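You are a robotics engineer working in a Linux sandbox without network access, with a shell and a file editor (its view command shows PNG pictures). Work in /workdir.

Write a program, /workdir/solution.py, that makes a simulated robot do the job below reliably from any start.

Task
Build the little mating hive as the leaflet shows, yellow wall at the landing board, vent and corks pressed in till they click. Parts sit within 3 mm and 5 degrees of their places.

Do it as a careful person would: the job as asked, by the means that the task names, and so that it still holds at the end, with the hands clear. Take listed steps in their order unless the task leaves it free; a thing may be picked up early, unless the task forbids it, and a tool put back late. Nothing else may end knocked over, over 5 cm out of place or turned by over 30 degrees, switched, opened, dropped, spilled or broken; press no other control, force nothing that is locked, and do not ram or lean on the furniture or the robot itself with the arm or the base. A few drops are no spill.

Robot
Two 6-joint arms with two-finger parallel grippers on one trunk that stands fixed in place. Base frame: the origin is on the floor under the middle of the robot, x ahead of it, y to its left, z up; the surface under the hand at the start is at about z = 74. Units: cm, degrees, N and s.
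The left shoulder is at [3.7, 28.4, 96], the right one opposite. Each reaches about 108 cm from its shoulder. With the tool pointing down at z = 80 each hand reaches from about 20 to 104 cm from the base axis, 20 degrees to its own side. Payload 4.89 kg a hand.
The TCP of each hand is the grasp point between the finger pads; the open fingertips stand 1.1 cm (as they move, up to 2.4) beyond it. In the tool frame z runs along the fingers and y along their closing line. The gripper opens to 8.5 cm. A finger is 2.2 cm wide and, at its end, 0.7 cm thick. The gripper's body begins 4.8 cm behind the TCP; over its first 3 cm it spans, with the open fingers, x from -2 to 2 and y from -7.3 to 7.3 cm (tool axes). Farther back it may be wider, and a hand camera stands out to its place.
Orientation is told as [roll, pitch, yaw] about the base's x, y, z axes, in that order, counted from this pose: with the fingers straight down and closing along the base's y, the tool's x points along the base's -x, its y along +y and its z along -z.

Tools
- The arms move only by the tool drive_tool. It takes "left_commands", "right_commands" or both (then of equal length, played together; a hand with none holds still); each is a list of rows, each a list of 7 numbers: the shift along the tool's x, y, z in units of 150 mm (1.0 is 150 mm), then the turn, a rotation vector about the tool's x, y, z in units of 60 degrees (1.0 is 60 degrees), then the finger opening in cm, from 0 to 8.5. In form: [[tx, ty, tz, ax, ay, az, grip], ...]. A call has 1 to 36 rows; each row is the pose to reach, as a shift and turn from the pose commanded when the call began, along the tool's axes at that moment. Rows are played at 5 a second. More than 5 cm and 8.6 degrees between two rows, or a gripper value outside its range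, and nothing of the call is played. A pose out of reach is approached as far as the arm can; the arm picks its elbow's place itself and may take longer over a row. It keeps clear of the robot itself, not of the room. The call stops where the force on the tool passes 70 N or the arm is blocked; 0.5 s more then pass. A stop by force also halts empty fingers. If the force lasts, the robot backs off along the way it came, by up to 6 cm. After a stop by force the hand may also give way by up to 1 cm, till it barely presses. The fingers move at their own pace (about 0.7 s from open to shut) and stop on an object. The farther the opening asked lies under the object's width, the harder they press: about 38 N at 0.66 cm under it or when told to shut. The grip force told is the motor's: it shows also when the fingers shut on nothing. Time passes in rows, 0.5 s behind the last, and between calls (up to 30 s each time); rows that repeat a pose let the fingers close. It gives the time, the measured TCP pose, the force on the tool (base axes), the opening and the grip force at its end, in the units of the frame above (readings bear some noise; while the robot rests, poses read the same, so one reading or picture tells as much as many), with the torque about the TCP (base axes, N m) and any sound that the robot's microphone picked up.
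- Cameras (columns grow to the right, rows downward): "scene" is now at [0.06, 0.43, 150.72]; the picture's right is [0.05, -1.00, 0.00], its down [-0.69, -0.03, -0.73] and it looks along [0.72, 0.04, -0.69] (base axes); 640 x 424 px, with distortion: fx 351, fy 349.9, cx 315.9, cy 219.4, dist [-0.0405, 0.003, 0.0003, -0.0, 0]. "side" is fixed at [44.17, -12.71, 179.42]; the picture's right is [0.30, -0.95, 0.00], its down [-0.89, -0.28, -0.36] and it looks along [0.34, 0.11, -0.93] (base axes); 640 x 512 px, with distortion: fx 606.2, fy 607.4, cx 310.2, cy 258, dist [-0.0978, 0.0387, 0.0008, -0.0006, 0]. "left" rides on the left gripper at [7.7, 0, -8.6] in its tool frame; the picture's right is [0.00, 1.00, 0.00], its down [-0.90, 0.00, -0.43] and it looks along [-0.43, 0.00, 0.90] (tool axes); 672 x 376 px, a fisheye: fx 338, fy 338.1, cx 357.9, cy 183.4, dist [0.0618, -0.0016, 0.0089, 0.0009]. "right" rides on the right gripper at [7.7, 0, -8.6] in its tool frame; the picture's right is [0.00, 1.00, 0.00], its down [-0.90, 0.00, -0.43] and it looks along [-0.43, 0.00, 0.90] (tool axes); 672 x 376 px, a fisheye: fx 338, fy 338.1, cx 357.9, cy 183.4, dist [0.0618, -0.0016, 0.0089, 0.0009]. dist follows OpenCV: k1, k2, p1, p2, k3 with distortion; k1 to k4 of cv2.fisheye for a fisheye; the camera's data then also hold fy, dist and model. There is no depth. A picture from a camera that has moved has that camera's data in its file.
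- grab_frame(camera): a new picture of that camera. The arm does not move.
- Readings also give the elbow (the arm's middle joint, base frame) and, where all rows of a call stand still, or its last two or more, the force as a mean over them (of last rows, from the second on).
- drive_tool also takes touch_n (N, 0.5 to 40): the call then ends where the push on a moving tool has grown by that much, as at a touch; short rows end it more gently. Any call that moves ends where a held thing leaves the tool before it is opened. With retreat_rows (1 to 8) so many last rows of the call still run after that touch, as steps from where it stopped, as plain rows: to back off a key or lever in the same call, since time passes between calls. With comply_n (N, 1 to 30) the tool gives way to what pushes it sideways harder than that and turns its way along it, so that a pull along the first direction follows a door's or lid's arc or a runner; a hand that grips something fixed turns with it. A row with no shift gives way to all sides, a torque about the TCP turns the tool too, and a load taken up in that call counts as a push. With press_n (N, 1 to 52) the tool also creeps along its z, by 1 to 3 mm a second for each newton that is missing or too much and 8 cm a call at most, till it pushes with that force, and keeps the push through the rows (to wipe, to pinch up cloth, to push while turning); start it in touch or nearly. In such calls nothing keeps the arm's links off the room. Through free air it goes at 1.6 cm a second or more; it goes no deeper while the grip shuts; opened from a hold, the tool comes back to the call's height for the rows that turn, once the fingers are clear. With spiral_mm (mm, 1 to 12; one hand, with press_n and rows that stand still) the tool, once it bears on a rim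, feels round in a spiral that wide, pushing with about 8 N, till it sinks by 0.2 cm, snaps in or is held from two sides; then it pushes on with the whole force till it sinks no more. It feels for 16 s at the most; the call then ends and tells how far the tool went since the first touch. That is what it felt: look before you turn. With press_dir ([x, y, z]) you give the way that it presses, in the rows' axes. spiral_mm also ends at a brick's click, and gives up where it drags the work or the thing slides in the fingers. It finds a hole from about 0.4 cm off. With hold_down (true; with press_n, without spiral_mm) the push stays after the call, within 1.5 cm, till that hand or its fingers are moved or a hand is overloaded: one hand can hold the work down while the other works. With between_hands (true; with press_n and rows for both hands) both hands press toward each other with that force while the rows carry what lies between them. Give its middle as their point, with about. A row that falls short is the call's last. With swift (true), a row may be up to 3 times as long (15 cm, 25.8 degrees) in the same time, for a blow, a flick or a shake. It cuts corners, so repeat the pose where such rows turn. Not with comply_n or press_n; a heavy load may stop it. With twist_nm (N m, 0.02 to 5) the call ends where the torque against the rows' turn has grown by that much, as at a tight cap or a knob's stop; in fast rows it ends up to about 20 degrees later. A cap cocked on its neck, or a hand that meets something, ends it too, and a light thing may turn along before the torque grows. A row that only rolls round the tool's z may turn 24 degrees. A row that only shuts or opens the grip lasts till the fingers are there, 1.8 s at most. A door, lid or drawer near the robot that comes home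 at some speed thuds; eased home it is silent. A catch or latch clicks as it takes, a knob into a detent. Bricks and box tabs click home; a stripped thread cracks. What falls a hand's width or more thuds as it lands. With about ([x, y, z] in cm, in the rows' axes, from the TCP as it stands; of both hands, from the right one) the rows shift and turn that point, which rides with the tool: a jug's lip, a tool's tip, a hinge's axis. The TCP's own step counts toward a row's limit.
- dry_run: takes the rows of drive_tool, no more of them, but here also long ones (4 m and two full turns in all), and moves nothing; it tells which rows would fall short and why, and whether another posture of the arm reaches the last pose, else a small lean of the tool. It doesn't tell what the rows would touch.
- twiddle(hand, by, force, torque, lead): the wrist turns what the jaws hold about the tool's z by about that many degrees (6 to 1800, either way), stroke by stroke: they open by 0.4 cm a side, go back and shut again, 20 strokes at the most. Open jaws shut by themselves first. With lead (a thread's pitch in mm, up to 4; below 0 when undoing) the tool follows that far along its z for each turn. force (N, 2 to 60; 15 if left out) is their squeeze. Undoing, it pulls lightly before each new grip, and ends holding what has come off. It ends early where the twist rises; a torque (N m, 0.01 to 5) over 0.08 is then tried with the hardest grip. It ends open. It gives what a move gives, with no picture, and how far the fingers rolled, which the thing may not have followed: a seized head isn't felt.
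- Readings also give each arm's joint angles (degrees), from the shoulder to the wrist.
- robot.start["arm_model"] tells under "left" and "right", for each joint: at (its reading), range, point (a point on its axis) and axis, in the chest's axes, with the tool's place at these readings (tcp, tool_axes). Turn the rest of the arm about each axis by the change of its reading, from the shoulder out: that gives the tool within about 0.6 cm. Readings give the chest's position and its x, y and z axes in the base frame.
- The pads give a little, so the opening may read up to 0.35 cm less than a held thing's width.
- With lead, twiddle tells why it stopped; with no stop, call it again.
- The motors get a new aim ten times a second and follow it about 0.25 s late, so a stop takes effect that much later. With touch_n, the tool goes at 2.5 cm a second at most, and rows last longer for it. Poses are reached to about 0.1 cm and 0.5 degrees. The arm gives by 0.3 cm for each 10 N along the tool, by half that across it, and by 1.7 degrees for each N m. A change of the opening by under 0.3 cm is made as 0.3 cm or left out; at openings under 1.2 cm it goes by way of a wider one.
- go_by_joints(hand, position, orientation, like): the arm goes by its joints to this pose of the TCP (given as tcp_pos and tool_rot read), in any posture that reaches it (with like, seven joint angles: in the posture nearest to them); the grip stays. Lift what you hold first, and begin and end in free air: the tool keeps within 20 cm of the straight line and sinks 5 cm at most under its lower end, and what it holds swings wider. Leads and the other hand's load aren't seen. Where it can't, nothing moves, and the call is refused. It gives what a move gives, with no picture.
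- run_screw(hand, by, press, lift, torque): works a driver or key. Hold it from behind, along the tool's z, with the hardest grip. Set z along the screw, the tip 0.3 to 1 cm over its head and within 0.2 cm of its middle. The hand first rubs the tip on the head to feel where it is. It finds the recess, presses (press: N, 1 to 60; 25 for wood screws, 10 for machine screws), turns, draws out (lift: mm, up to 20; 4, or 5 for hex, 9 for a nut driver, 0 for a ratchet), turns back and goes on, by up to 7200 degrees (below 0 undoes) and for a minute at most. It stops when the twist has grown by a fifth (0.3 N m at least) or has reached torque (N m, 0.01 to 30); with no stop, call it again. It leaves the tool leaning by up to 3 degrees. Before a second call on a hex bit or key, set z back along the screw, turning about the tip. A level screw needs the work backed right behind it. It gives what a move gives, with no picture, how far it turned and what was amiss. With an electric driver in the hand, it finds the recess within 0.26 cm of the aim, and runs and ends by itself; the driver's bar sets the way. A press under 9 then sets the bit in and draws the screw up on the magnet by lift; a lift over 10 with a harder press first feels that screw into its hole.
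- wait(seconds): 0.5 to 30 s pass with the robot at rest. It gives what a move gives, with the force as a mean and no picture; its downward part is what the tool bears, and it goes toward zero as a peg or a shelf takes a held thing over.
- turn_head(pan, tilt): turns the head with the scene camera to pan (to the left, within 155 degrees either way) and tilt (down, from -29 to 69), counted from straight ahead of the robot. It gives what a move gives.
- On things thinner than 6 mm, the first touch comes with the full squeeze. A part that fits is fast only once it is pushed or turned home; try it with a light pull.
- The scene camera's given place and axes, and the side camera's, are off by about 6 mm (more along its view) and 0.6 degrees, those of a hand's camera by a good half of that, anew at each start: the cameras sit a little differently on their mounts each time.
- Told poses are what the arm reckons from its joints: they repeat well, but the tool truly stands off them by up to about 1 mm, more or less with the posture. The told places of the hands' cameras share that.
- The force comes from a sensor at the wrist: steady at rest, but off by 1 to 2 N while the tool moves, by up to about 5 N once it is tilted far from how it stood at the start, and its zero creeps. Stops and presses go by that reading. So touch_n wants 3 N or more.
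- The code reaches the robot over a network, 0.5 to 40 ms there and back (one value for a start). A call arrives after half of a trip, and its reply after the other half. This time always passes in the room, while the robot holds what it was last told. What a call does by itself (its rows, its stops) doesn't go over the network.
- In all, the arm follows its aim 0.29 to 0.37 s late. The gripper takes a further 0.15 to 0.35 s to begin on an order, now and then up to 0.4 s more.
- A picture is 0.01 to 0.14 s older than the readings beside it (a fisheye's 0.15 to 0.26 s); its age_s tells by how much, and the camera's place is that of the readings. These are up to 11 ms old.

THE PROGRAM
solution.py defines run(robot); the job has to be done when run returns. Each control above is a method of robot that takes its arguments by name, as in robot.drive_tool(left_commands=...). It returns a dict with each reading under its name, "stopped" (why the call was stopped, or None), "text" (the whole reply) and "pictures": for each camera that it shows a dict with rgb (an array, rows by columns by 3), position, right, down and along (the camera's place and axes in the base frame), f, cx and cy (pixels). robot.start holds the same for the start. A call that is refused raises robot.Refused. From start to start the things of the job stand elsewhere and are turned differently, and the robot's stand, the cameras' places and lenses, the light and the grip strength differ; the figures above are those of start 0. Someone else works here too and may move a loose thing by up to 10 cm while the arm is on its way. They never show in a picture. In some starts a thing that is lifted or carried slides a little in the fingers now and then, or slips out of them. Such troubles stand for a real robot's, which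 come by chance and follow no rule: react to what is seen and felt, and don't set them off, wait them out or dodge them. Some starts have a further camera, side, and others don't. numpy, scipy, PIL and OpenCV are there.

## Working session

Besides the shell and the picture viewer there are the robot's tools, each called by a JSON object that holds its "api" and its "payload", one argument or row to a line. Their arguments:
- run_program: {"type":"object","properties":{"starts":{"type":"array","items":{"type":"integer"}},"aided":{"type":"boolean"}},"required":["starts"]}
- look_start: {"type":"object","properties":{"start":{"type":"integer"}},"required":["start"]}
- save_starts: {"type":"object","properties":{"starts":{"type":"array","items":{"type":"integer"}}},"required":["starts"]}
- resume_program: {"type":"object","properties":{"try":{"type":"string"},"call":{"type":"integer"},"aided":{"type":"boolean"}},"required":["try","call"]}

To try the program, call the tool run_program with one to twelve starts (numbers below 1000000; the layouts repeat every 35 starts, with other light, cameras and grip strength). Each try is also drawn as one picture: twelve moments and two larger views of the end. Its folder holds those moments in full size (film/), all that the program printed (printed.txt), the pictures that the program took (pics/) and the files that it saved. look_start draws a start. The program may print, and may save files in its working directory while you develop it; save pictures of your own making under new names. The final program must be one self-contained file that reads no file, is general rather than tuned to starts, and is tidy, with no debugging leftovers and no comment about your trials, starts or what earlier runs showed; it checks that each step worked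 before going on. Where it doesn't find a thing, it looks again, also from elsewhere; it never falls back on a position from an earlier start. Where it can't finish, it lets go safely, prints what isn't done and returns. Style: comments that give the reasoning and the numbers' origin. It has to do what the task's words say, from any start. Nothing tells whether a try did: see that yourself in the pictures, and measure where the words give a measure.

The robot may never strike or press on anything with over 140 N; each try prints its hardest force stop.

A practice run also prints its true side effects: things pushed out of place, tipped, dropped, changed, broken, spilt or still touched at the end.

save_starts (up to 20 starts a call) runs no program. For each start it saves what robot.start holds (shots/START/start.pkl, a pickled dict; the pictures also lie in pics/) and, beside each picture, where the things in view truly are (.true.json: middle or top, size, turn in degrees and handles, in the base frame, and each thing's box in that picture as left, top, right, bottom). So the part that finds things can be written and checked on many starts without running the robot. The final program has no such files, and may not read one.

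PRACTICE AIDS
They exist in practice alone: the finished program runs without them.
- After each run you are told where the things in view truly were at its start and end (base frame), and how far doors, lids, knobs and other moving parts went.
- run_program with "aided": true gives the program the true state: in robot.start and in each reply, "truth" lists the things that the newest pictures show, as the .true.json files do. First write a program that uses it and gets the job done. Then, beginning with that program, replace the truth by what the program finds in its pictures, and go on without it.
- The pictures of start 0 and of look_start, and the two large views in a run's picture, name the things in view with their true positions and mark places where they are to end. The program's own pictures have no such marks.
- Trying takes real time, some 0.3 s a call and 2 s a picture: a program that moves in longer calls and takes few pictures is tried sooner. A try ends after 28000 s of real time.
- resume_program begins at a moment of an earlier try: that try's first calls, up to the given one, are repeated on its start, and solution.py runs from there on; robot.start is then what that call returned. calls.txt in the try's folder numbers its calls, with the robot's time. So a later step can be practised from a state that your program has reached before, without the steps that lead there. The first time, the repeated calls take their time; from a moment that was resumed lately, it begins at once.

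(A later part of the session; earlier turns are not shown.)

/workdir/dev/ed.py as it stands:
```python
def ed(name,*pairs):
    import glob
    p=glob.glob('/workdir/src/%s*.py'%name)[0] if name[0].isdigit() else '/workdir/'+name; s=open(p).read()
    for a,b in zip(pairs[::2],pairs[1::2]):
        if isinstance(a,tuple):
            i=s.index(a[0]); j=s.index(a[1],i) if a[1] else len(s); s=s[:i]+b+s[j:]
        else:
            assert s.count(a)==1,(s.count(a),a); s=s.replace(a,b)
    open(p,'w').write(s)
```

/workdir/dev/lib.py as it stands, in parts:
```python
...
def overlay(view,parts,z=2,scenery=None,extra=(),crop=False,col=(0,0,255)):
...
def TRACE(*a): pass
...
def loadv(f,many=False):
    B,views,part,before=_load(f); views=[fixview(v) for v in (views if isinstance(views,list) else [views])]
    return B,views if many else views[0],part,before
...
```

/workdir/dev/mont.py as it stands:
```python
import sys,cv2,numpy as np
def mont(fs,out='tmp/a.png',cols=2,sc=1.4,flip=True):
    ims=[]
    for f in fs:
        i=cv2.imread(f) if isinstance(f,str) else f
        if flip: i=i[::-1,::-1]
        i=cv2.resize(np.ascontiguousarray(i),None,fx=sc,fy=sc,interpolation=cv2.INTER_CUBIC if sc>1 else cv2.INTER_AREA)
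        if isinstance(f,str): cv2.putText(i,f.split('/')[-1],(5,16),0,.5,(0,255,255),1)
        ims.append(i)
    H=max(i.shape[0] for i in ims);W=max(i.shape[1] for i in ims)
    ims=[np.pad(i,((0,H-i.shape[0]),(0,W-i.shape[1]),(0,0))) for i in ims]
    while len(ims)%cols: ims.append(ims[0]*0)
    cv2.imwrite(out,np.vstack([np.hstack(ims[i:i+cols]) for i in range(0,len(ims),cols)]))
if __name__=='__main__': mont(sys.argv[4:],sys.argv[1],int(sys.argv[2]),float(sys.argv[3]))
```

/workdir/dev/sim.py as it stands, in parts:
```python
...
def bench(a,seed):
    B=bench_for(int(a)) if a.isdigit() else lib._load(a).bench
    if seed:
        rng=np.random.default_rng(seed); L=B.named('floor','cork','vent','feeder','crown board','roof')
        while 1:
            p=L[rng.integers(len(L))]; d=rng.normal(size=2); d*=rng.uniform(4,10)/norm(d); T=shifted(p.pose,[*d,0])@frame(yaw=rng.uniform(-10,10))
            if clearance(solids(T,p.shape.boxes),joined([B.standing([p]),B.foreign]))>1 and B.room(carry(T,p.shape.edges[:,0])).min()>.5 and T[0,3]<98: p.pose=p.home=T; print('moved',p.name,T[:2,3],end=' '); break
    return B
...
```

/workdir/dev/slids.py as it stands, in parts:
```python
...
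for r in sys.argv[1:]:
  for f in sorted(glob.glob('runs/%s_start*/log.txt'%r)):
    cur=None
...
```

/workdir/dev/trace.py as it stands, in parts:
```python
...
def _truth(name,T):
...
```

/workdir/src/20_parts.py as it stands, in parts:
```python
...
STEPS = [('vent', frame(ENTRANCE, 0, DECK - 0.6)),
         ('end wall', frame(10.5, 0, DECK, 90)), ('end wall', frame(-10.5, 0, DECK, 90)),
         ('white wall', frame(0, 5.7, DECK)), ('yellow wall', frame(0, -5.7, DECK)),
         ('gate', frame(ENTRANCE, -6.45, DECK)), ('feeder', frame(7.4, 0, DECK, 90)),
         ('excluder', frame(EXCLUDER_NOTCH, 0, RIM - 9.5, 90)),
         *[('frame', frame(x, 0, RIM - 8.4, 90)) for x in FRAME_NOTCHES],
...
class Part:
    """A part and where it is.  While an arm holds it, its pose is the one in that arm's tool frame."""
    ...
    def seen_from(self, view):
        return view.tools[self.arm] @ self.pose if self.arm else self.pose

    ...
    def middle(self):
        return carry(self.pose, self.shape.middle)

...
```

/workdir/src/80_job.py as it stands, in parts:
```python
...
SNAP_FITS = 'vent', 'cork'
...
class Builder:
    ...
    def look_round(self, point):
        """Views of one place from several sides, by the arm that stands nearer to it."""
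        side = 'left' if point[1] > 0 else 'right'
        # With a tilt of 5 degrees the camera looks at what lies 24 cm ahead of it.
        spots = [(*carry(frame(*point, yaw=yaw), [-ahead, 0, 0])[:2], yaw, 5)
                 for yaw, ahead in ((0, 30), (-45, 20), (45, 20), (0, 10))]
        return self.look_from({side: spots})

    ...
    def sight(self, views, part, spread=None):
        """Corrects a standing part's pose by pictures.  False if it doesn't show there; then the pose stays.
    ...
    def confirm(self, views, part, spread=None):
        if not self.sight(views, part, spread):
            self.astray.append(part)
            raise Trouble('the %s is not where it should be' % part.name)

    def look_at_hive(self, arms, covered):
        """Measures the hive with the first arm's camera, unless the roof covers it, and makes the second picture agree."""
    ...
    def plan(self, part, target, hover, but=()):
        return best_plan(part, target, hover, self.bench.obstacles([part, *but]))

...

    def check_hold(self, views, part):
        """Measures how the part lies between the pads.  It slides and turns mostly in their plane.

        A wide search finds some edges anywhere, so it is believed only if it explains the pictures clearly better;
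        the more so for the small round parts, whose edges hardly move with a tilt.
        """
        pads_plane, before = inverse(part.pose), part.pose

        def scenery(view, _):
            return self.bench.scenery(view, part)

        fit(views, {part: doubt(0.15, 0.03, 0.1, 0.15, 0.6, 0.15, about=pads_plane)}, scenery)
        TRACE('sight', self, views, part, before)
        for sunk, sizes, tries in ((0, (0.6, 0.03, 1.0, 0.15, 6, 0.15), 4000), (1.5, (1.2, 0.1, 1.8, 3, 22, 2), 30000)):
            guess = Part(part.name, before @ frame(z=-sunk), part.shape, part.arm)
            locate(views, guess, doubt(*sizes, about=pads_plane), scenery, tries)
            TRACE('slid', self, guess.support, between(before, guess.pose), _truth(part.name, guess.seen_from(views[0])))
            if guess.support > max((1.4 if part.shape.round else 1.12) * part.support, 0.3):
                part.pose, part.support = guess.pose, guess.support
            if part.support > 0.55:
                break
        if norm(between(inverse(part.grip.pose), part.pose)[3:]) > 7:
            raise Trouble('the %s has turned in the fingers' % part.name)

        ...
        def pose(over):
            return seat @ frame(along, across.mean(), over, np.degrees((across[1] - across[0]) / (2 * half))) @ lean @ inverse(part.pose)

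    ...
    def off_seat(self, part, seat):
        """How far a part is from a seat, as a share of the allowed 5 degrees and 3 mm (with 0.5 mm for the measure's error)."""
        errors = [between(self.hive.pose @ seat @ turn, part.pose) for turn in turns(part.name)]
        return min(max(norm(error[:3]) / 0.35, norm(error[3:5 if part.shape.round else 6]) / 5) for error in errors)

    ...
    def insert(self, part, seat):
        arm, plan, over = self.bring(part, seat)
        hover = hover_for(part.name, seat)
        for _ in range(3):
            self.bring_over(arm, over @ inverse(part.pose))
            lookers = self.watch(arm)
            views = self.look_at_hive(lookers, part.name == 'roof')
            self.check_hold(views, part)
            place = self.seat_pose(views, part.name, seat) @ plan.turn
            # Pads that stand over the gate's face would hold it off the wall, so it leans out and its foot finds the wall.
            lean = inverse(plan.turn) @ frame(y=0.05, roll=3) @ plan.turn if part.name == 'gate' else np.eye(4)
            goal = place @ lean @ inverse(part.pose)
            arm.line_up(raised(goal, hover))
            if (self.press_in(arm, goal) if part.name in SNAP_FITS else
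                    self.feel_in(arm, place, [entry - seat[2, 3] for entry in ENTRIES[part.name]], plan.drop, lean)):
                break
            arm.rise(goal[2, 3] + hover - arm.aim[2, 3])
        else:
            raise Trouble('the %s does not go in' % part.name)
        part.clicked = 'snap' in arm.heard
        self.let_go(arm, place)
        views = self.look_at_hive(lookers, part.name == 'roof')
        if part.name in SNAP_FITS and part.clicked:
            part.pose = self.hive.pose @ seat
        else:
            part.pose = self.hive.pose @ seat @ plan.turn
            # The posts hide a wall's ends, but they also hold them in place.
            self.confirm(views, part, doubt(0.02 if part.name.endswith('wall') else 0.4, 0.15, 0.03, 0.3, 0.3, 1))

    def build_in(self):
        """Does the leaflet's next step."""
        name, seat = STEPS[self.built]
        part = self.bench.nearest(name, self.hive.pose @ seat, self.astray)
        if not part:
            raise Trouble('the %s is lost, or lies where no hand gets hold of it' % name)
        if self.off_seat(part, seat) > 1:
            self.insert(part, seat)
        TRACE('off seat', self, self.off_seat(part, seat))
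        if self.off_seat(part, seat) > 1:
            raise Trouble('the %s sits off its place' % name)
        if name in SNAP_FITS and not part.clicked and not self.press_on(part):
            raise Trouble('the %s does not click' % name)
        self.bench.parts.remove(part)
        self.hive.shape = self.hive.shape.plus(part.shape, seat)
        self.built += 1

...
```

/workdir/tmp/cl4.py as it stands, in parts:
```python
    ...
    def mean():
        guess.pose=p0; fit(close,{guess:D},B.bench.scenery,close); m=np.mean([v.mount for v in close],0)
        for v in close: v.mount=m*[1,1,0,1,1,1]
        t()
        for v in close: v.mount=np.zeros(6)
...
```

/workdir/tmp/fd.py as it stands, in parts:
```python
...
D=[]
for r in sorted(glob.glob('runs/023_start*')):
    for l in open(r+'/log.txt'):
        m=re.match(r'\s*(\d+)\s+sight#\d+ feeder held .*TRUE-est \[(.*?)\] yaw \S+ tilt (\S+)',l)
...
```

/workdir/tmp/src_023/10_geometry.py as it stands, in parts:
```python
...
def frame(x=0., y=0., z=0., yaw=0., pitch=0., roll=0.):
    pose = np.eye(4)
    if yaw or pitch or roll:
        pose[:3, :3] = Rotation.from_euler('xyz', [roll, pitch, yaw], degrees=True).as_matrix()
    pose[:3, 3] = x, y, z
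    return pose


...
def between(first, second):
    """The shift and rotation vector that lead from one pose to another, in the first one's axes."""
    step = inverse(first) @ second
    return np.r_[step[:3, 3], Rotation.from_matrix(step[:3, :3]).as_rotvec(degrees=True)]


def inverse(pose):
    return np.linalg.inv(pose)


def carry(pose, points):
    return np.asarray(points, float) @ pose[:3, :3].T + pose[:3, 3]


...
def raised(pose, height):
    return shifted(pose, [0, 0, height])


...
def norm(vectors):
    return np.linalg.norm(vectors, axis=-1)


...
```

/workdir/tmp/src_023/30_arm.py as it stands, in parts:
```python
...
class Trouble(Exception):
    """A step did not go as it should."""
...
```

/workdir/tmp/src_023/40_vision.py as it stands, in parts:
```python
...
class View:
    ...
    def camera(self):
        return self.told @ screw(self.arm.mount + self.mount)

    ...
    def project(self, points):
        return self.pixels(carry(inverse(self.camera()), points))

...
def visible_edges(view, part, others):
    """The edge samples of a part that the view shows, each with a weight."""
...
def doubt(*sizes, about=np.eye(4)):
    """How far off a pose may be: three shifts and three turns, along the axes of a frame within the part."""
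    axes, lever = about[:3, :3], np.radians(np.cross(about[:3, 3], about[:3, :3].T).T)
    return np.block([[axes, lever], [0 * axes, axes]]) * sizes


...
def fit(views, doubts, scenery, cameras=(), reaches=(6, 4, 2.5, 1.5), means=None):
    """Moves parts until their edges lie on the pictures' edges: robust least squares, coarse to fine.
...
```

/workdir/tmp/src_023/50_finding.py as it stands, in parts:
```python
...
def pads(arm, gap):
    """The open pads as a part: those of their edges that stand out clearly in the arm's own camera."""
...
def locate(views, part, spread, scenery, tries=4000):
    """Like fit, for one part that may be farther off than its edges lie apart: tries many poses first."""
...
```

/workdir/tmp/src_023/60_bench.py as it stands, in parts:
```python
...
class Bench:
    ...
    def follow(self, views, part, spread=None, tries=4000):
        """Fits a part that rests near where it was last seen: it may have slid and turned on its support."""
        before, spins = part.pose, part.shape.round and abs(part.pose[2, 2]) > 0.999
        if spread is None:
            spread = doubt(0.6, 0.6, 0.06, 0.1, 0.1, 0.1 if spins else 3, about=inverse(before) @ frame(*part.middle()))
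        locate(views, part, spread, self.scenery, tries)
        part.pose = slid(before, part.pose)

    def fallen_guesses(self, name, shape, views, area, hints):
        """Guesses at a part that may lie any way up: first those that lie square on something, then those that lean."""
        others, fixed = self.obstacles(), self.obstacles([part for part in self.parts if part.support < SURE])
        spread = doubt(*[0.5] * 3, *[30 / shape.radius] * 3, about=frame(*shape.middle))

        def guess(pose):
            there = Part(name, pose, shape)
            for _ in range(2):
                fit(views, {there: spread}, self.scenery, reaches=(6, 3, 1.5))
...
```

```bash
cd /workdir && cat > tmp/ew.py <<'EOF'
from lib import *
import re,collections
# sensitivity of the post-insertion check to a part that sits too high: the model's seat is lowered instead
R=collections.defaultdict(list)
for r in sorted(glob.glob('runs/023_start*'))[:8]:
    L=open(r+'/log.txt').read().split('\n'); o=[]
    for a,b in zip(L,L[1:]):
        m=re.match(r'\s*(\d+)\s+sight#\d+ (.*?)  sup (\S+)',a)
        if m and 'off seat' in b and m.group(2)!='floor':
            B,views,part,before=loadv('%s/v%03d_%s.pkl'%(r,int(m.group(1)),m.group(2).replace(' ','_')),True)
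            seat=STEPS[B.built][1]; row=[]
            for dz in (0,.7):
              for zd in (.03,.7):
                part.pose=raised(before,-dz)
                locate(views,part,doubt(0.02 if part.name.endswith('wall') else .4,0.15,zd,0.3,0.3,1),B.bench.scenery)
                e=between(raised(before,-dz),part.pose); row+=[part.support,norm(e[:2]),e[2]]
            R[part.name].append(row)
for k,v in R.items():
    print(k); print(np.array(v)[:8])
EOF
time ./py tmp/ew.py
```

```text
end wall
[[ 0.6   0.03 -0.01  0.66  0.02 -0.17  0.41  0.04  0.    0.69  0.03  0.65]
 [ 0.74  0.02 -0.01  0.74  0.02 -0.02  0.41  0.02  0.01  0.74  0.02  0.68]
 [ 0.67  0.   -0.01  0.71  0.09 -0.09  0.43  0.01  0.01  0.66  0.    0.57]
 [ 0.66  0.03 -0.03  0.7   0.04 -0.08  0.36  0.   -0.01  0.7   0.04  0.62]
 [ 0.64  0.01 -0.03  0.68  0.01 -0.11  0.63  0.   -0.02  0.68  0.    0.59]
 [ 0.56  0.   -0.    0.63  0.01 -0.2   0.49  0.01  0.    0.64  0.01  0.5 ]
 [ 0.62  0.02 -0.03  0.7   0.03 -0.12  0.57  0.02 -0.02  0.71  0.03  0.58]
 [ 0.65  0.01 -0.02  0.68  0.01 -0.1   0.47  0.02  0.02  0.68  0.01  0.59]]
white wall
[[ 0.7   0.01  0.02  0.71  0.01  0.04  0.33  0.01  0.02  0.72  0.01  0.74]
 [ 0.71  0.02  0.02  0.74  0.1   0.06  0.38  0.04  0.01  0.72  0.03  0.73]
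 [ 0.74  0.01 -0.02  0.75  0.01 -0.04  0.46  0.02  0.02  0.73  0.01  0.65]
 [ 0.72  0.06 -0.03  0.73  0.06 -0.06  0.41  0.06  0.01  0.72  0.06  0.64]
 [ 0.73  0.06  0.    0.73  0.06  0.    0.37  0.05 -0.    0.73  0.06  0.7 ]
 [ 0.69  0.05 -0.    0.7   0.05 -0.02  0.49  0.05  0.01  0.69  0.05  0.68]
 [ 0.74  0.01 -0.02  0.75  0.01 -0.03  0.39  0.    0.01  0.74  0.01  0.67]
 [ 0.7   0.04 -0.03  0.71  0.04 -0.06  0.37  0.03  0.02  0.7   0.04  0.63]]
yellow wall
[[ 0.52  0.02  0.01  0.52  0.01  0.03  0.31  0.03  0.    0.53  0.02  0.72]
 [ 0.69  0.01 -0.03  0.7   0.06 -0.03  0.38  0.02  0.02  0.69  0.02  0.66]
 [ 0.69  0.01 -0.03  0.7   0.01 -0.05  0.44  0.01  0.02  0.7   0.01  0.64]
 [ 0.62  0.02 -0.03  0.63  0.02 -0.07  0.39  0.03  0.03  0.64  0.02  0.63]
 [ 0.63  0.02  0.    0.64  0.02  0.01  0.35  0.04  0.01  0.65  0.02  0.7 ]
 [ 0.58  0.02 -0.03  0.59  0.02 -0.07  0.4   0.02  0.02  0.6   0.02  0.63]
 [ 0.65  0.07 -0.03  0.66  0.08 -0.05  0.36  0.07  0.01  0.66  0.07  0.65]
 [ 0.58  0.02 -0.05  0.6   0.02 -0.11  0.33  0.02  0.02  0.6   0.02  0.59]]
gate
[[ 0.37  0.08 -0.    0.35  0.07 -0.02  0.33  0.51  0.02  0.39  0.04  0.63]
 [ 0.74  0.13 -0.01  0.72  0.11 -0.06  0.53  0.38  0.01  0.63  0.11  0.7 ]
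 [ 0.5   0.07 -0.01  0.49  0.07 -0.05  0.37  0.4   0.02  0.5   0.06  0.67]
 [ 0.5   0.08  0.01  0.49  0.07  0.03  0.37  0.33  0.01  0.5   0.05  0.75]
 [ 0.6   0.02  0.    0.6   0.02 -0.    0.34  0.26  0.01  0.61  0.02  0.69]
 [ 0.42  0.05 -0.01  0.4   0.03 -0.03  0.26  0.4   0.02  0.44  0.04  0.68]
 [ 0.56  0.06  0.01  0.51  0.08 -0.05  0.38  0.53  0.03  0.57  0.05  0.75]
 [ 0.54  0.04  0.01  0.48  0.03  0.    0.35  0.42  0.01  0.54  0.02  0.69]]
feeder
[[ 0.67  0.09  0.01  0.67  0.09  0.02  0.3   0.02  0.04  0.66  0.1   0.72]
 [ 0.71  0.04 -0.01  0.72  0.05 -0.02  0.36  0.53  0.04  0.71  0.05  0.68]
 [ 0.61  0.06  0.01  0.6   0.06  0.03  0.32  0.08  0.01  0.61  0.06  0.72]
 [ 0.66  0.08  0.01  0.68  0.08  0.02  0.36  0.03 -0.02  0.67  0.08  0.71]
 [ 0.74  0.07  0.03  0.75  0.07  0.06  0.36  0.17  0.05  0.75  0.08  0.76]
 [ 0.64  0.06  0.    0.64  0.06  0.01  0.35  0.13 -0.    0.64  0.06  0.71]
 [ 0.66  0.02  0.04  0.66  0.02  0.08  0.37  0.05  0.02  0.66  0.02  0.77]
 [ 0.68  0.07  0.01  0.68  0.07  0.02  0.34  0.18  0.03  0.68  0.07  0.72]]
excluder
[[ 0.55  0.03  0.02  0.53  0.44  0.43  0.41  0.46  0.    0.57  0.45  1.15]
 [ 0.8   0.04  0.05  0.82  0.05  0.08  0.68  0.02  0.03  0.83  0.04  0.78]
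 [ 0.57  0.04 -0.    0.55  0.02  0.25  0.52  0.03  0.01  0.63  0.04  0.97]
 [ 0.56  0.05  0.    0.52  0.05  0.08  0.53  0.07  0.    0.54  0.05  0.77]
 [ 0.6   0.05  0.04  0.63  0.05  0.15  0.65  0.03  0.02  0.68  0.05  0.84]
 [ 0.59  0.07 -0.01  0.6   0.08 -0.01  0.5   0.07  0.    0.61  0.08  0.69]
 [ 0.57  0.13  0.02  0.58  0.13  0.05  0.47  0.12  0.    0.58  0.13  0.75]
 [ 0.6   0.07  0.02  0.5   0.05  0.47  0.53  0.05 -0.    0.68  0.06  0.78]]
frame
[[ 0.82  0.12  0.01  0.83  0.11  0.01  0.4   0.77 -0.    0.83  0.12  0.71]
 [ 0.79  0.04  0.02  0.79  0.05  0.03  0.37  0.74 -0.01  0.79  0.05  0.73]
 [ 0.83  0.03  0.02  0.83  0.03  0.03  0.41  0.62 -0.    0.83  0.03  0.73]
 [ 0.8   0.08 -0.01  0.8   0.08 -0.02  0.44  0.62 -0.04  0.81  0.08  0.68]
 [ 0.7   0.07  0.03  0.71  0.07  0.05  0.3   0.08  0.    0.71  0.07  0.74]
 [ 0.74  0.09  0.02  0.74  0.09  0.04  0.28  0.11 -0.01  0.74  0.09  0.73]
 [ 0.78  0.06  0.02  0.78  0.06  0.03  0.38  0.01  0.    0.78  0.06  0.73]
 [ 0.83  0.04  0.03  0.83  0.03  0.04  0.43  0.57 -0.03  0.83  0.03  0.74]]
crown board
[[ 0.71  0.07  0.02  0.72  0.07  0.02  0.26  0.39  0.18  0.71  0.07  0.72]
 [ 0.69  0.08  0.02  0.69  0.08  0.02  0.29  0.05  0.21  0.69  0.08  0.72]
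 [ 0.61  0.02  0.    0.61  0.03  0.01  0.3   0.26  0.21  0.61  0.02  0.7 ]
 [ 0.63  0.07 -0.04  0.63  0.07 -0.04  0.3   0.35  0.21  0.65  0.1   0.66]
 [ 0.68  0.04  0.02  0.68  0.04  0.02  0.36  0.12  0.18  0.68  0.04  0.72]
 [ 0.64  0.08  0.01  0.64  0.08  0.01  0.34  0.22  0.26  0.63  0.08  0.71]
 [ 0.7   0.05 -0.02  0.71  0.05 -0.02  0.3   0.3   0.2   0.71  0.05  0.68]
 [ 0.75  0.08  0.    0.75  0.08  0.    0.33  0.45  0.18  0.75  0.08  0.7 ]]
roof
[[ 0.53  0.05 -0.01  0.53  0.05 -0.01  0.3   0.42  0.12  0.53  0.05  0.69]
 [ 0.68  0.02  0.06  0.68  0.02  0.07  0.37  0.6   0.12  0.68  0.02  0.77]
 [ 0.53  0.08 -0.04  0.53  0.08 -0.05  0.39  0.64  0.13  0.53  0.08  0.65]
 [ 0.6   0.07 -0.01  0.61  0.07 -0.01  0.27  0.38  0.14  0.6   0.07  0.69]
 [ 0.59  0.08  0.05  0.59  0.08  0.06  0.33  0.64  0.12  0.59  0.08  0.76]
 [ 0.62  0.23  0.04  0.62  0.27  0.08  0.28  0.27  0.08  0.61  0.28  0.78]
 [ 0.62  0.11 -0.04  0.62  0.11 -0.05  0.37  0.38  0.12  0.61  0.11  0.65]
 [ 0.59  0.09 -0.02  0.59  0.09 -0.03  0.3   0.45  0.09  0.59  0.09  0.67]]
cork
[[0.63 0.01 0.   0.63 0.01 0.02 0.48 0.42 0.01 0.63 0.01 0.71]]
real	1m22.197s
user	1m18.715s
sys	0m4.118s
```

```bash
cd /workdir && cat > tmp/e3.py <<'EOF'
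from ed import ed
ed('60',
'''    def fallen_guesses(self''','''    def reconsider(self, views, part, start, spread, gain, tries=4000):
        """Searches widely for a part that has just been fitted.

        A wide search finds some edges anywhere, so it is believed only if it finds more of them by some gain.
        """
        guess = Part(part.name, start, part.shape, part.arm)
        locate(views, guess, spread, lambda view, _: self.scenery(view, part), tries)
        TRACE('slid', self, guess.support, between(start, guess.pose), _truth(part.name, guess.seen_from(views[0])))
        if guess.support > max(gain * part.support, 0.3):
            part.pose, part.support = guess.pose, guess.support

    def fallen_guesses(self''')
ed('80',
('    def check_hold(self','        if norm(between(inverse(part.grip.pose)'),
'''    def check_hold(self, views, part):
        """Measures how the part lies between the pads.  It slides and turns mostly in their plane."""
        pads_plane, before = inverse(part.pose), part.pose
        fit(views, {part: doubt(0.15, 0.03, 0.1, 0.15, 0.6, 0.15, about=pads_plane)}, self.bench.scenery)
        TRACE('sight', self, views, part, before)
        # The edges of the small round parts hardly move with a tilt, so a false one comes cheap.
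        gain = 1.4 if part.shape.round else 1.12
        self.bench.reconsider(views, part, before, doubt(0.6, 0.03, 1.0, 0.15, 6, 0.15, about=pads_plane), gain)
        if part.support < 0.55:
            self.bench.reconsider(views, part, before @ frame(z=-1.5), doubt(1.2, 0.1, 1.8, 3, 22, 2, about=pads_plane), gain, 30000)
''',
('            # The posts hide a wall','    def build_in'),
'''            # The posts hide a wall's ends, but they also hold them in place.
            along = 0.02 if part.name.endswith('wall') else 0.4
            self.confirm(views, part, doubt(along, 0.15, 0.03, 0.3, 0.3, 1))
            self.bench.reconsider(views, part, raised(self.hive.pose @ seat @ plan.turn, 0.6), doubt(along, 0.15, 0.6, 0.3, 2, 1), 1.25)

''')
EOF
./py tmp/e3.py; cat > tmp/ew.py <<'EOF'
from lib import *
import re,collections
R=collections.defaultdict(list)
for r in sorted(glob.glob('runs/%s_start*'%sys.argv[1])):
    L=open(r+'/log.txt').read().split('\n'); o=[]
    for a,b in zip(L,L[1:]):
        m=re.match(r'\s*(\d+)\s+sight#\d+ (.*?)  sup (\S+)',a)
        if m and 'off seat' in b and m.group(2)!='floor':
            try: B,views,part,before=loadv('%s/v%03d_%s.pkl'%(r,int(m.group(1)),m.group(2).replace(' ','_')),True)
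            except Exception as e: continue
            if B.off_seat(Part(part.name,before),STEPS[B.built][1])>.01: continue
            row=[]
            for D in (frame(),frame(z=-.7),frame(z=-.45,pitch=4)):
                st=before@D; part.pose=st; along=0.02 if part.name.endswith('wall') else .4
                B.bench.follow(views,part,doubt(along,0.15,.03,0.3,0.3,1)); s=part.support; first=part.pose
                B.bench.reconsider(views,part,raised(st,.6),doubt(along,.15,.6,.3,2,1),0)
                e=between(st,part.pose); e0=between(st,first); row+=[s,part.support/s,max(norm(e[:3])/.35,norm(e[3:])/5),norm(e0[:3])/.35]
            R[part.name].append(row)
for k,v in R.items():
    v=np.array(v); off=v[:,2]>1
    def flagged(c,g): return np.mean((v[:,c]<.3)|np.where(v[:,c+1]>g,v[:,c+2]>1,v[:,c+3]>1))
    print('%-12s n=%d min sup %.2f max ratio %.2f, with off>1: %s | flagged (none, high, tilted) g1.15 %.2f %.2f %.2f g1.25 %.2f %.2f %.2f'%(k,len(v),v[:,0].min(),v[:,1].max(),v[off,1],*[flagged(c,g) for g in(1.15,1.25) for c in(0,4,8)]))
EOF
(./py tmp/ew.py 023 > tmp/o1.txt 2>&1 &  ./py tmp/ew.py 019 > tmp/o2.txt 2>&1; wait); cat tmp/o1.txt tmp/o2.txt
```

```text
end wall     n=26 min sup 0.42 max ratio 1.28, with off>1: [1.28] | flagged (none, high, tilted) g1.15 0.04 0.96 0.81 g1.25 0.04 0.96 0.77
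white wall   n=12 min sup 0.62 max ratio 1.09, with off>1: [] | flagged (none, high, tilted) g1.15 0.00 1.00 1.00 g1.25 0.00 1.00 1.00
yellow wall  n=12 min sup 0.52 max ratio 1.04, with off>1: [] | flagged (none, high, tilted) g1.15 0.00 1.00 0.92 g1.25 0.00 1.00 0.92
gate         n=12 min sup 0.33 max ratio 1.08, with off>1: [] | flagged (none, high, tilted) g1.15 0.00 1.00 0.75 g1.25 0.00 1.00 0.83
feeder       n=12 min sup 0.61 max ratio 1.03, with off>1: [] | flagged (none, high, tilted) g1.15 0.00 1.00 1.00 g1.25 0.00 1.00 1.00
excluder     n=12 min sup 0.51 max ratio 1.08, with off>1: [0.98 0.96 0.84] | flagged (none, high, tilted) g1.15 0.00 0.75 1.00 g1.25 0.00 0.42 0.83
frame        n=48 min sup 0.63 max ratio 1.08, with off>1: [] | flagged (none, high, tilted) g1.15 0.00 1.00 1.00 g1.25 0.00 1.00 1.00
crown board  n=12 min sup 0.56 max ratio 1.01, with off>1: [] | flagged (none, high, tilted) g1.15 0.00 1.00 1.00 g1.25 0.00 1.00 1.00
roof         n=12 min sup 0.53 max ratio 1.03, with off>1: [] | flagged (none, high, tilted) g1.15 0.00 1.00 1.00 g1.25 0.00 1.00 1.00
Traceback (most recent call last):
  File "/workdir/tmp/ew.py", line 15, in <module>
    B.bench.follow(views,part,doubt(along,0.15,.03,0.3,0.3,1)); s=part.support; first=part.pose
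    ~~~~~~~~~~~~~~^^^^^^^^^^^^^^^^^^^^^^^^^^^^^^^^^^^^^^^^^^^^
  File "/workdir/src/60_bench.py", line 101, in follow
    locate(views, part, spread, self.scenery, tries)
    ~~~~~~^^^^^^^^^^^^^^^^^^^^^^^^^^^^^^^^^^^^^^^^^^
  File "/workdir/src/50_finding.py", line 42, in locate
    edges, _ = visible_edges(view, part, scenery(view, part))
                                         ~~~~~~~^^^^^^^^^^^^
  File "/workdir/src/60_bench.py", line 67, in scenery
    return joined([self.covers(view, [part]), self.standing([part], core=True)])
                                              ~~~~~~~~~~~~~^^^^^^^^^^^^^^^^^^^
  File "/workdir/src/60_bench.py", line 52, in standing
    return joined([solids(part.pose, part.shape.opaque if core else part.shape.boxes)
                  ~~~~~~~~~~~~~~~~~~~~~~~~~~~~~~~~~~~~~~~~~~~~~~~~~~~~~~~~~~~~~~~~~~~
TypeError: can only concatenate list (not "dict") to list
```

```bash
cd /workdir && cat > tmp/e4.py <<'EOF'
from ed import ed
ed('80',
('''        views = self.look_at_hive(lookers, part.name == 'roof')
        if part.name in SNAP_FITS and part.clicked''','    def build_in'),
'''        views = self.look_at_hive(lookers, part.name == 'roof')
        if part.name in SNAP_FITS and part.clicked:
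            part.pose = self.hive.pose @ seat
        elif not self.check_seat(views, part, seat @ plan.turn):
            # Two cameras may disagree by as much as the part seems off.  One of them decides, from several sides.
            views = self.look_round(self.hive.middle()[:2])
            self.confirm(views, self.hive)
            if not self.check_seat(views, part, seat @ plan.turn):
                self.confirm(views, part, doubt(0.02, 0.02, 0.02, 0.1, 0.1, 0.1))

''',
'''    def bring(self, part, seat):''',
'''    def check_seat(self, views, part, seat):
        """Measures a part that was let go at its seat, where it may also have caught too high.  True if it sits well."""
        # The posts hide a wall's ends, but they also hold them in place.
        along, part.pose = 0.02 if part.name.endswith('wall') else 0.4, self.hive.pose @ seat
        self.sight(views, part, doubt(along, 0.15, 0.03, 0.3, 0.3, 1))
        self.bench.reconsider(views, part, raised(self.hive.pose @ seat, 0.6), doubt(along, 0.15, 0.6, 0.3, 2, 1), 1.15)
        return part.support > 0.3 and self.off_seat(part, seat) <= 1

    def bring(self, part, seat):''')
EOF
./py tmp/e4.py; grep -n "def sight" -A14 src/80_job.py
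```

```text
164:    def sight(self, views, part, spread=None):
165-        """Corrects a standing part's pose by pictures.  False if it doesn't show there; then the pose stays.
166-
167-        A wide search finds some edges anywhere, so it has to find more of them than a fit on the spot.
168-        """
169-        before = part.pose
170-        self.bench.follow(views, part, spread)
171-        TRACE('sight', self, views, part, before)
172-        seen = part.support > (0.3 if norm(part.middle() - carry(before, part.shape.middle)) < 0.3 else 0.42)
173-        part.pose = part.pose if seen else before
174-        return seen
175-
176-    def confirm(self, views, part, spread=None):
177-        if not self.sight(views, part, spread):
178-            self.astray.append(part)
```

```bash
cd /workdir && cat > tmp/e5.py <<'EOF'
from ed import ed
ed('60',
'''        """Searches widely for a part that has just been fitted.

''','''        """Searches widely for a part that has just been fitted.  True if that finds it better.

''',
'''        if guess.support > max(gain * part.support, 0.3):
            part.pose, part.support = guess.pose, guess.support
''','''        better = guess.support > max(gain * part.support, 0.3)
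        if better:
            part.pose, part.support = guess.pose, guess.support
        return better
''')
ed('80',
('''        elif not self.check_seat(views, part, seat @ plan.turn):''','    def build_in'),
'''        elif not self.check_seat(views, part, seat @ plan.turn):
            self.astray.append(part)
            raise Trouble('the %s does not show in its place' % part.name)

''',
('''        self.sight(views, part, doubt(along''','    def bring(self'),
'''        seen = self.sight(views, part, doubt(along, 0.15, 0.03, 0.3, 0.3, 1))
        seen |= self.bench.reconsider(views, part, raised(self.hive.pose @ seat, 0.6), doubt(along, 0.15, 0.6, 0.3, 2, 1), 1.15)
        return seen and self.off_seat(part, seat) <= 1

''',
'''            self.insert(part, seat)
        TRACE('off seat', self, self.off_seat(part, seat))
        if self.off_seat(part, seat) > 1:
            raise Trouble('the %s sits off its place' % name)
''','''            self.insert(part, seat)
        TRACE('off seat', self, self.off_seat(part, seat))
''',
'''    def confirm(self, views, part, spread=None):
        if not self.sight(views, part, spread):''','''    def confirm(self, views, part):
        if not self.sight(views, part):''')
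EOF
./py tmp/e5.py; grep -n "confirm(" src/*.py | cut -c1-140; cat > tmp/joint.py <<'EOF'
from lib import *
import re,collections
# error of the held part relative to the hive: as it was, and after a joint fit of part, hive and the second view's mount
R=collections.defaultdict(list); v3=lambda s:np.array(s.split(),float)
for r in sorted(glob.glob('runs/023_start*')):
    L=open(r+'/log.txt').read().split('\n')
    for a,b,c in zip(L,L[1:],L[2:]):
        m=re.match(r'\s*(\d+)\s+sight#\d+ floor  sup.*TRUE-est \[(.*?)\]',a); n=re.match(r'\s*(\d+)\s+sight#\d+ (.*) held .*TRUE-est \[(.*?)\]',c)
        if m and n and n.group(2)!='cork':
            B,views,part,before=loadv('%s/v%03d_%s.pkl'%(r,int(m.group(1)),n.group(2).replace(' ','_')),True)
            if len(views)<2 or abs(v3(n.group(3))).max()>.6: continue
            h=B.hive; mid=lambda p:carry(p.seen_from(views[0]),p.shape.middle if p is part else [0,-1.5,6.9])
            true=[mid(p)+p.seen_from(views[0])[:3,:3]@v3(e) for p,e in((h,m.group(2)),(part,n.group(3)))]
            err=lambda:((true[1]-mid(part))-(true[0]-mid(h)))@h.pose[:3,:3]
            row=[err()]; h0,p0=h.pose,part.pose
            fit(views,{h:doubt(.3,.3,.03,.05,.05,1),part:doubt(.15,.03,.1,.15,.6,.15,about=inverse(before))},B.bench.scenery,views[1:],reaches=(4,2.5,1.5,1.5),means=[h0,before])
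            row.append(err()); R[part.name].append(np.r_[tuple(row)])
for k,v in R.items():
    v=np.array(v); print('%-12s n=%d rms'%(k,len(v)),np.sqrt((v**2).mean(0)),'mean',v.mean(0),'max xy %.2f %.2f'%(norm(v[:,:2]).max(),norm(v[:,3:5]).max()))
print(np.array(R['roof']))
EOF
./py tmp/joint.py
```

```text
src/80_job.py:176:    def confirm(self, views, part):
src/80_job.py:185:            self.confirm([views[covered]], self.hive)
src/80_job.py:264:            self.confirm([self.look(arm)], part)
src/80_job.py:411:            self.confirm([self.look(arm)], part)
vent         n=12 rms [0.05 0.06 0.12 0.04 0.04 0.13] mean [-0.02 -0.   -0.12 -0.01 -0.01 -0.13] max xy 0.12 0.09
end wall     n=25 rms [0.06 0.04 0.15 0.06 0.05 0.17] mean [-0.02  0.03 -0.11 -0.02  0.04 -0.13] max xy 0.15 0.14
white wall   n=12 rms [0.06 0.06 0.12 0.07 0.07 0.13] mean [-0.01 -0.02 -0.11 -0.03 -0.02 -0.11] max xy 0.11 0.16
yellow wall  n=12 rms [0.05 0.06 0.14 0.06 0.05 0.12] mean [-0.02  0.02 -0.13 -0.03 -0.   -0.11] max xy 0.13 0.13
gate         n=12 rms [0.05 0.04 0.06 0.05 0.04 0.06] mean [-0.02  0.01  0.03 -0.02 -0.01 -0.03] max xy 0.10 0.09
feeder       n=18 rms [0.09 0.06 0.15 0.07 0.06 0.13] mean [-0.04 -0.   -0.14 -0.03 -0.02 -0.12] max xy 0.24 0.21
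excluder     n=12 rms [0.05 0.05 0.11 0.05 0.04 0.12] mean [ 0.   -0.01 -0.1   0.   -0.02 -0.11] max xy 0.11 0.11
frame        n=48 rms [0.06 0.05 0.09 0.06 0.04 0.09] mean [-0.01  0.   -0.08 -0.01 -0.   -0.08] max xy 0.17 0.18
crown board  n=12 rms [0.08 0.04 0.06 0.07 0.04 0.06] mean [ 0.01 -0.03 -0.02  0.   -0.03 -0.02] max xy 0.16 0.15
roof         n=12 rms [0.11 0.13 0.11 0.12 0.2  0.1 ] mean [-0.06  0.08  0.01 -0.06  0.17 -0.09] max xy 0.25 0.34
[[-0.09 -0.04  0.15 -0.15  0.21 -0.14]
 [-0.05 -0.   -0.13 -0.08 -0.03 -0.14]
 [-0.15  0.01  0.11 -0.15  0.12 -0.03]
 [-0.05  0.09  0.12 -0.07  0.26 -0.05]
 [ 0.08  0.22 -0.04  0.11  0.3  -0.13]
 [-0.12  0.15  0.07 -0.16  0.23 -0.09]
 [-0.03 -0.12 -0.22 -0.04  0.06 -0.04]
 [-0.14  0.16  0.1  -0.17  0.2  -0.08]
 [-0.11 -0.07  0.05 -0.09  0.06 -0.02]
 [-0.14  0.18 -0.09 -0.09  0.14 -0.1 ]
 [-0.06  0.15 -0.05 -0.07  0.21 -0.19]
 [ 0.16  0.19  0.01  0.19  0.27 -0.1 ]]
```

```bash
cd /workdir && cat > tmp/v1.py <<'EOF'
from lib import *
ims=[]
for f in ('runs/023_start132/v641_roof.pkl','runs/023_start135/v530_roof.pkl'):
    import os
    if not os.path.exists(f): f=sorted(glob.glob(f[:18]+'v*_roof.pkl'))[-2]
    B,views,part,before=loadv(f,True); print(f,part.arm)
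    row=[]
    for v in views:
        im=overlay(v,[part],z=2,scenery=B.bench.scenery)
        e,w=visible_edges(v,B.hive,B.bench.scenery(v,B.hive))
        for u in v.project(carry(B.hive.pose,e[:,0])) if len(e) else []: cv2.circle(im,tuple(np.round(((u+.5)*2-.5)*8).astype(int)),6,(0,255,0),-1,cv2.LINE_AA,3)
        row.append(im[:,200:1150])
    ims.append(np.hstack(row))
cv2.imwrite('tmp/a.png',np.vstack(ims))
EOF
./py tmp/v1.py
```

```text
runs/023_start132/v643_roof.pkl <lib.Arm object at 0x7fe5982a9010>
runs/023_start135/v530_roof.pkl <lib.Arm object at 0x7fe598507110>
```

View /workdir/tmp/a.png

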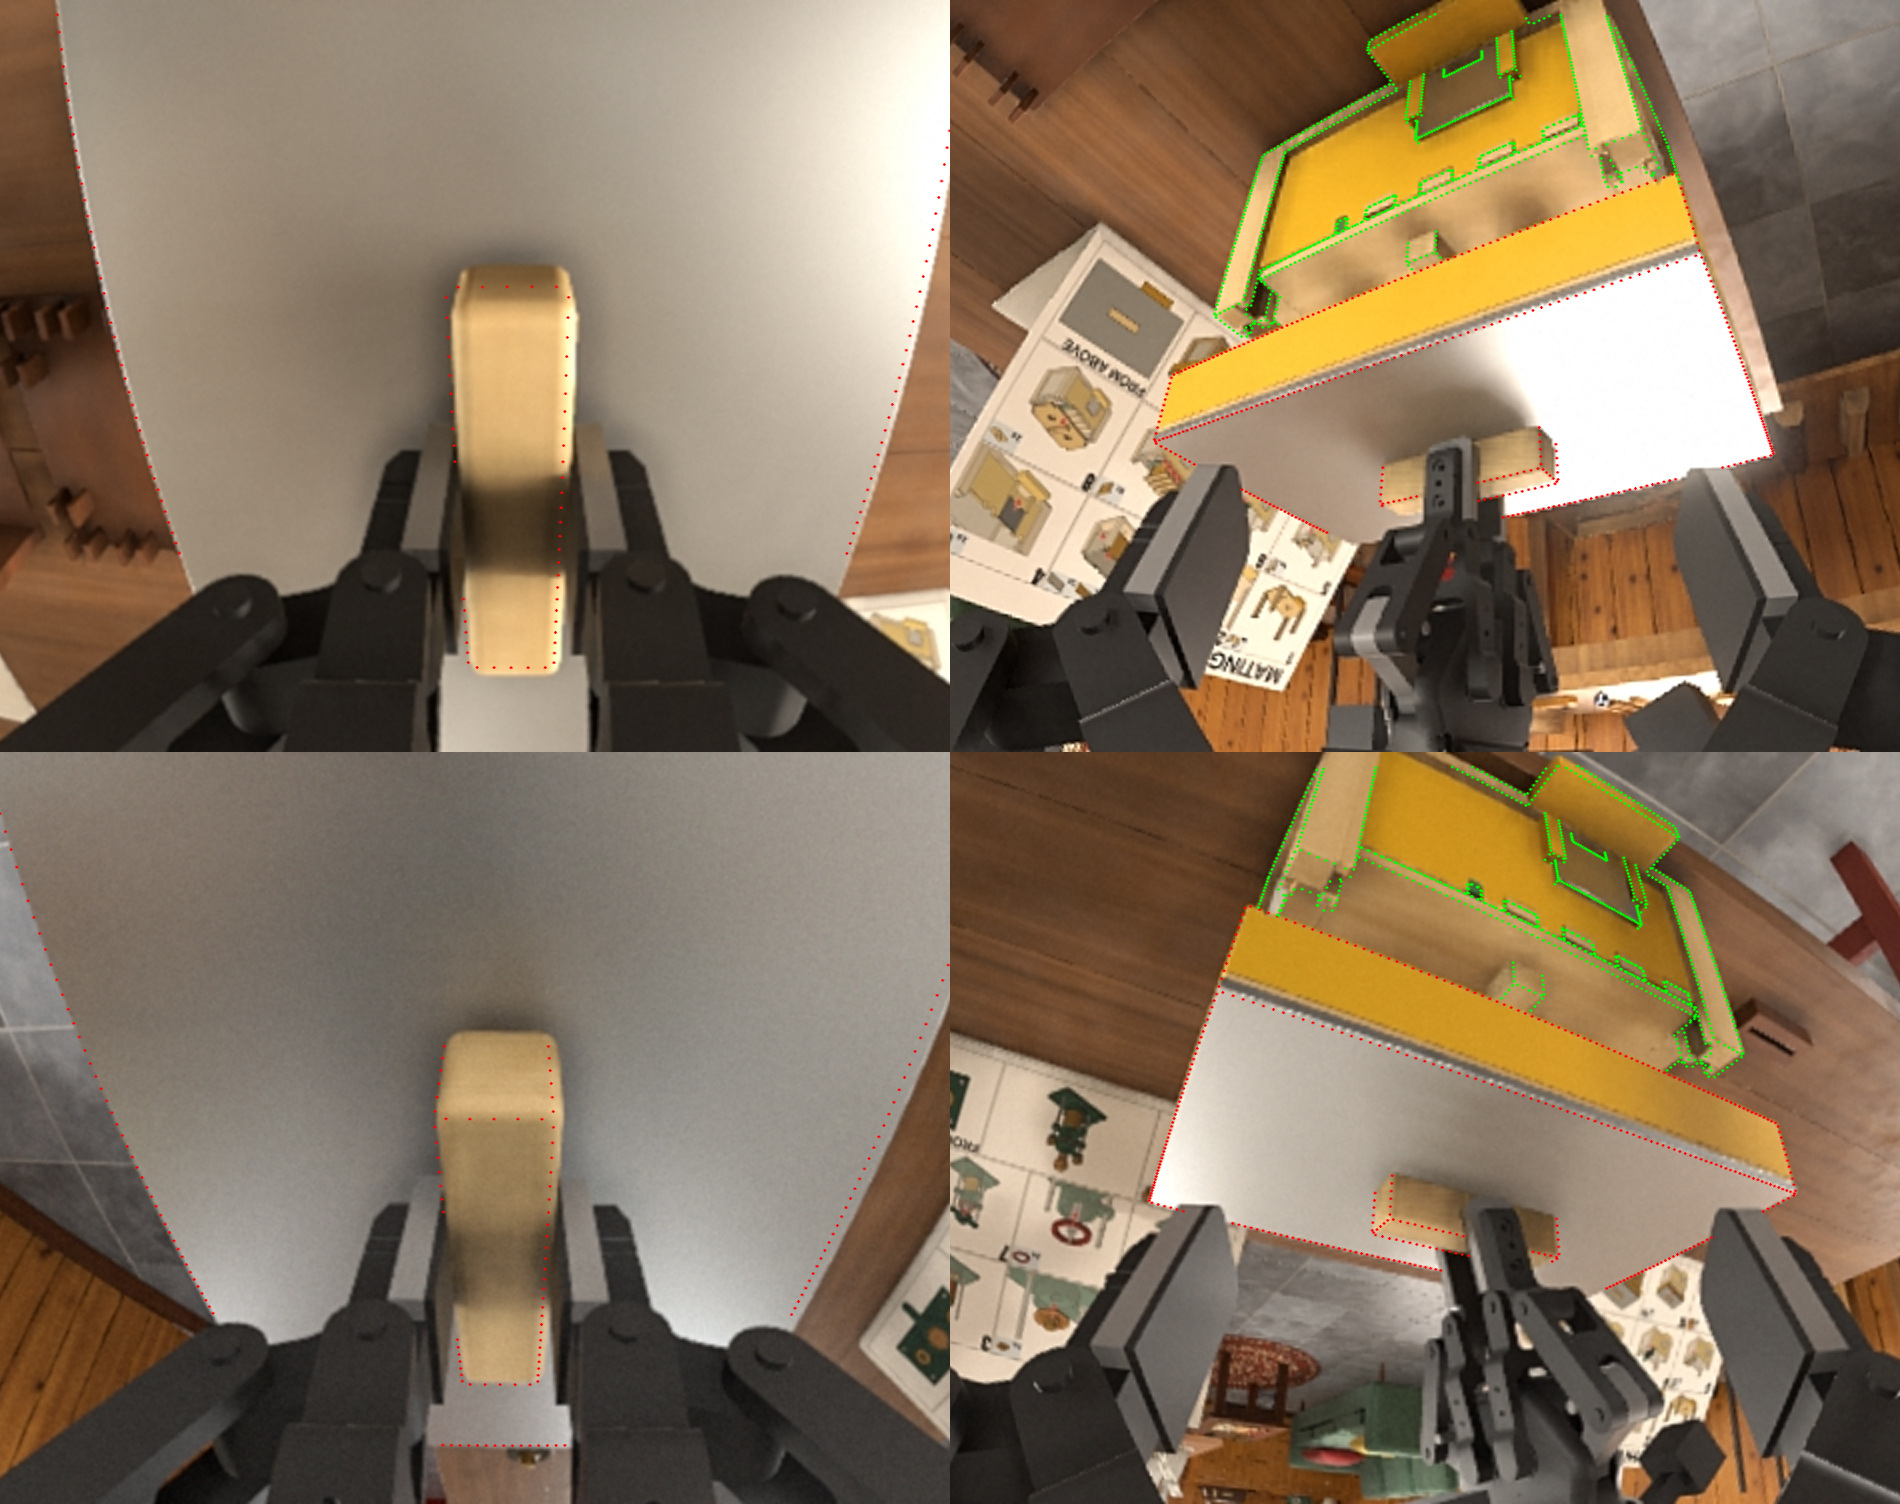

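```bash
cd /workdir && cat > tmp/v1.py <<'EOF'
from lib import *
ims=[]
for f,k in (('runs/023_start132/v643_roof.pkl',1),('runs/023_start135/v530_roof.pkl',1),('runs/023_start135/v550_roof.pkl',1),('runs/023_start135/v522_roof.pkl',0)):
    B,views,part,before=loadv(f,True); v=views[k]
    C=np.array([[x,y,2.5] for x in(-12.45,12.45) for y in(-7.65,7.65)]); W=carry(part.seen_from(v),C); o=np.argsort(norm(W-v.camera()[:3,3])); row=[]
    for i in o[:2]:
        c=v.project(W[i]); z=8; im=cv2.resize(v.picture['rgb'][:,:,::-1],None,fx=z,fy=z,interpolation=cv2.INTER_CUBIC)
        e,w=visible_edges(v,part,B.bench.scenery(v,part))
        for u in v.project(carry(part.seen_from(v),e[:,0])): cv2.circle(im,tuple(np.round((u+.5)*z-.5).astype(int)),2,(0,0,255),-1)
        im=np.pad(im,((400,400),(400,400),(0,0))); c=(c*z+400).astype(int).clip(250,[im.shape[1]-250,im.shape[0]-250]); row.append(im[c[1]-250:c[1]+250,c[0]-200:c[0]+200])
    ims.append(np.vstack(row))
cv2.imwrite('tmp/a.png',np.hstack(ims))
EOF
./py tmp/v1.py
```

```text
(no output)
```

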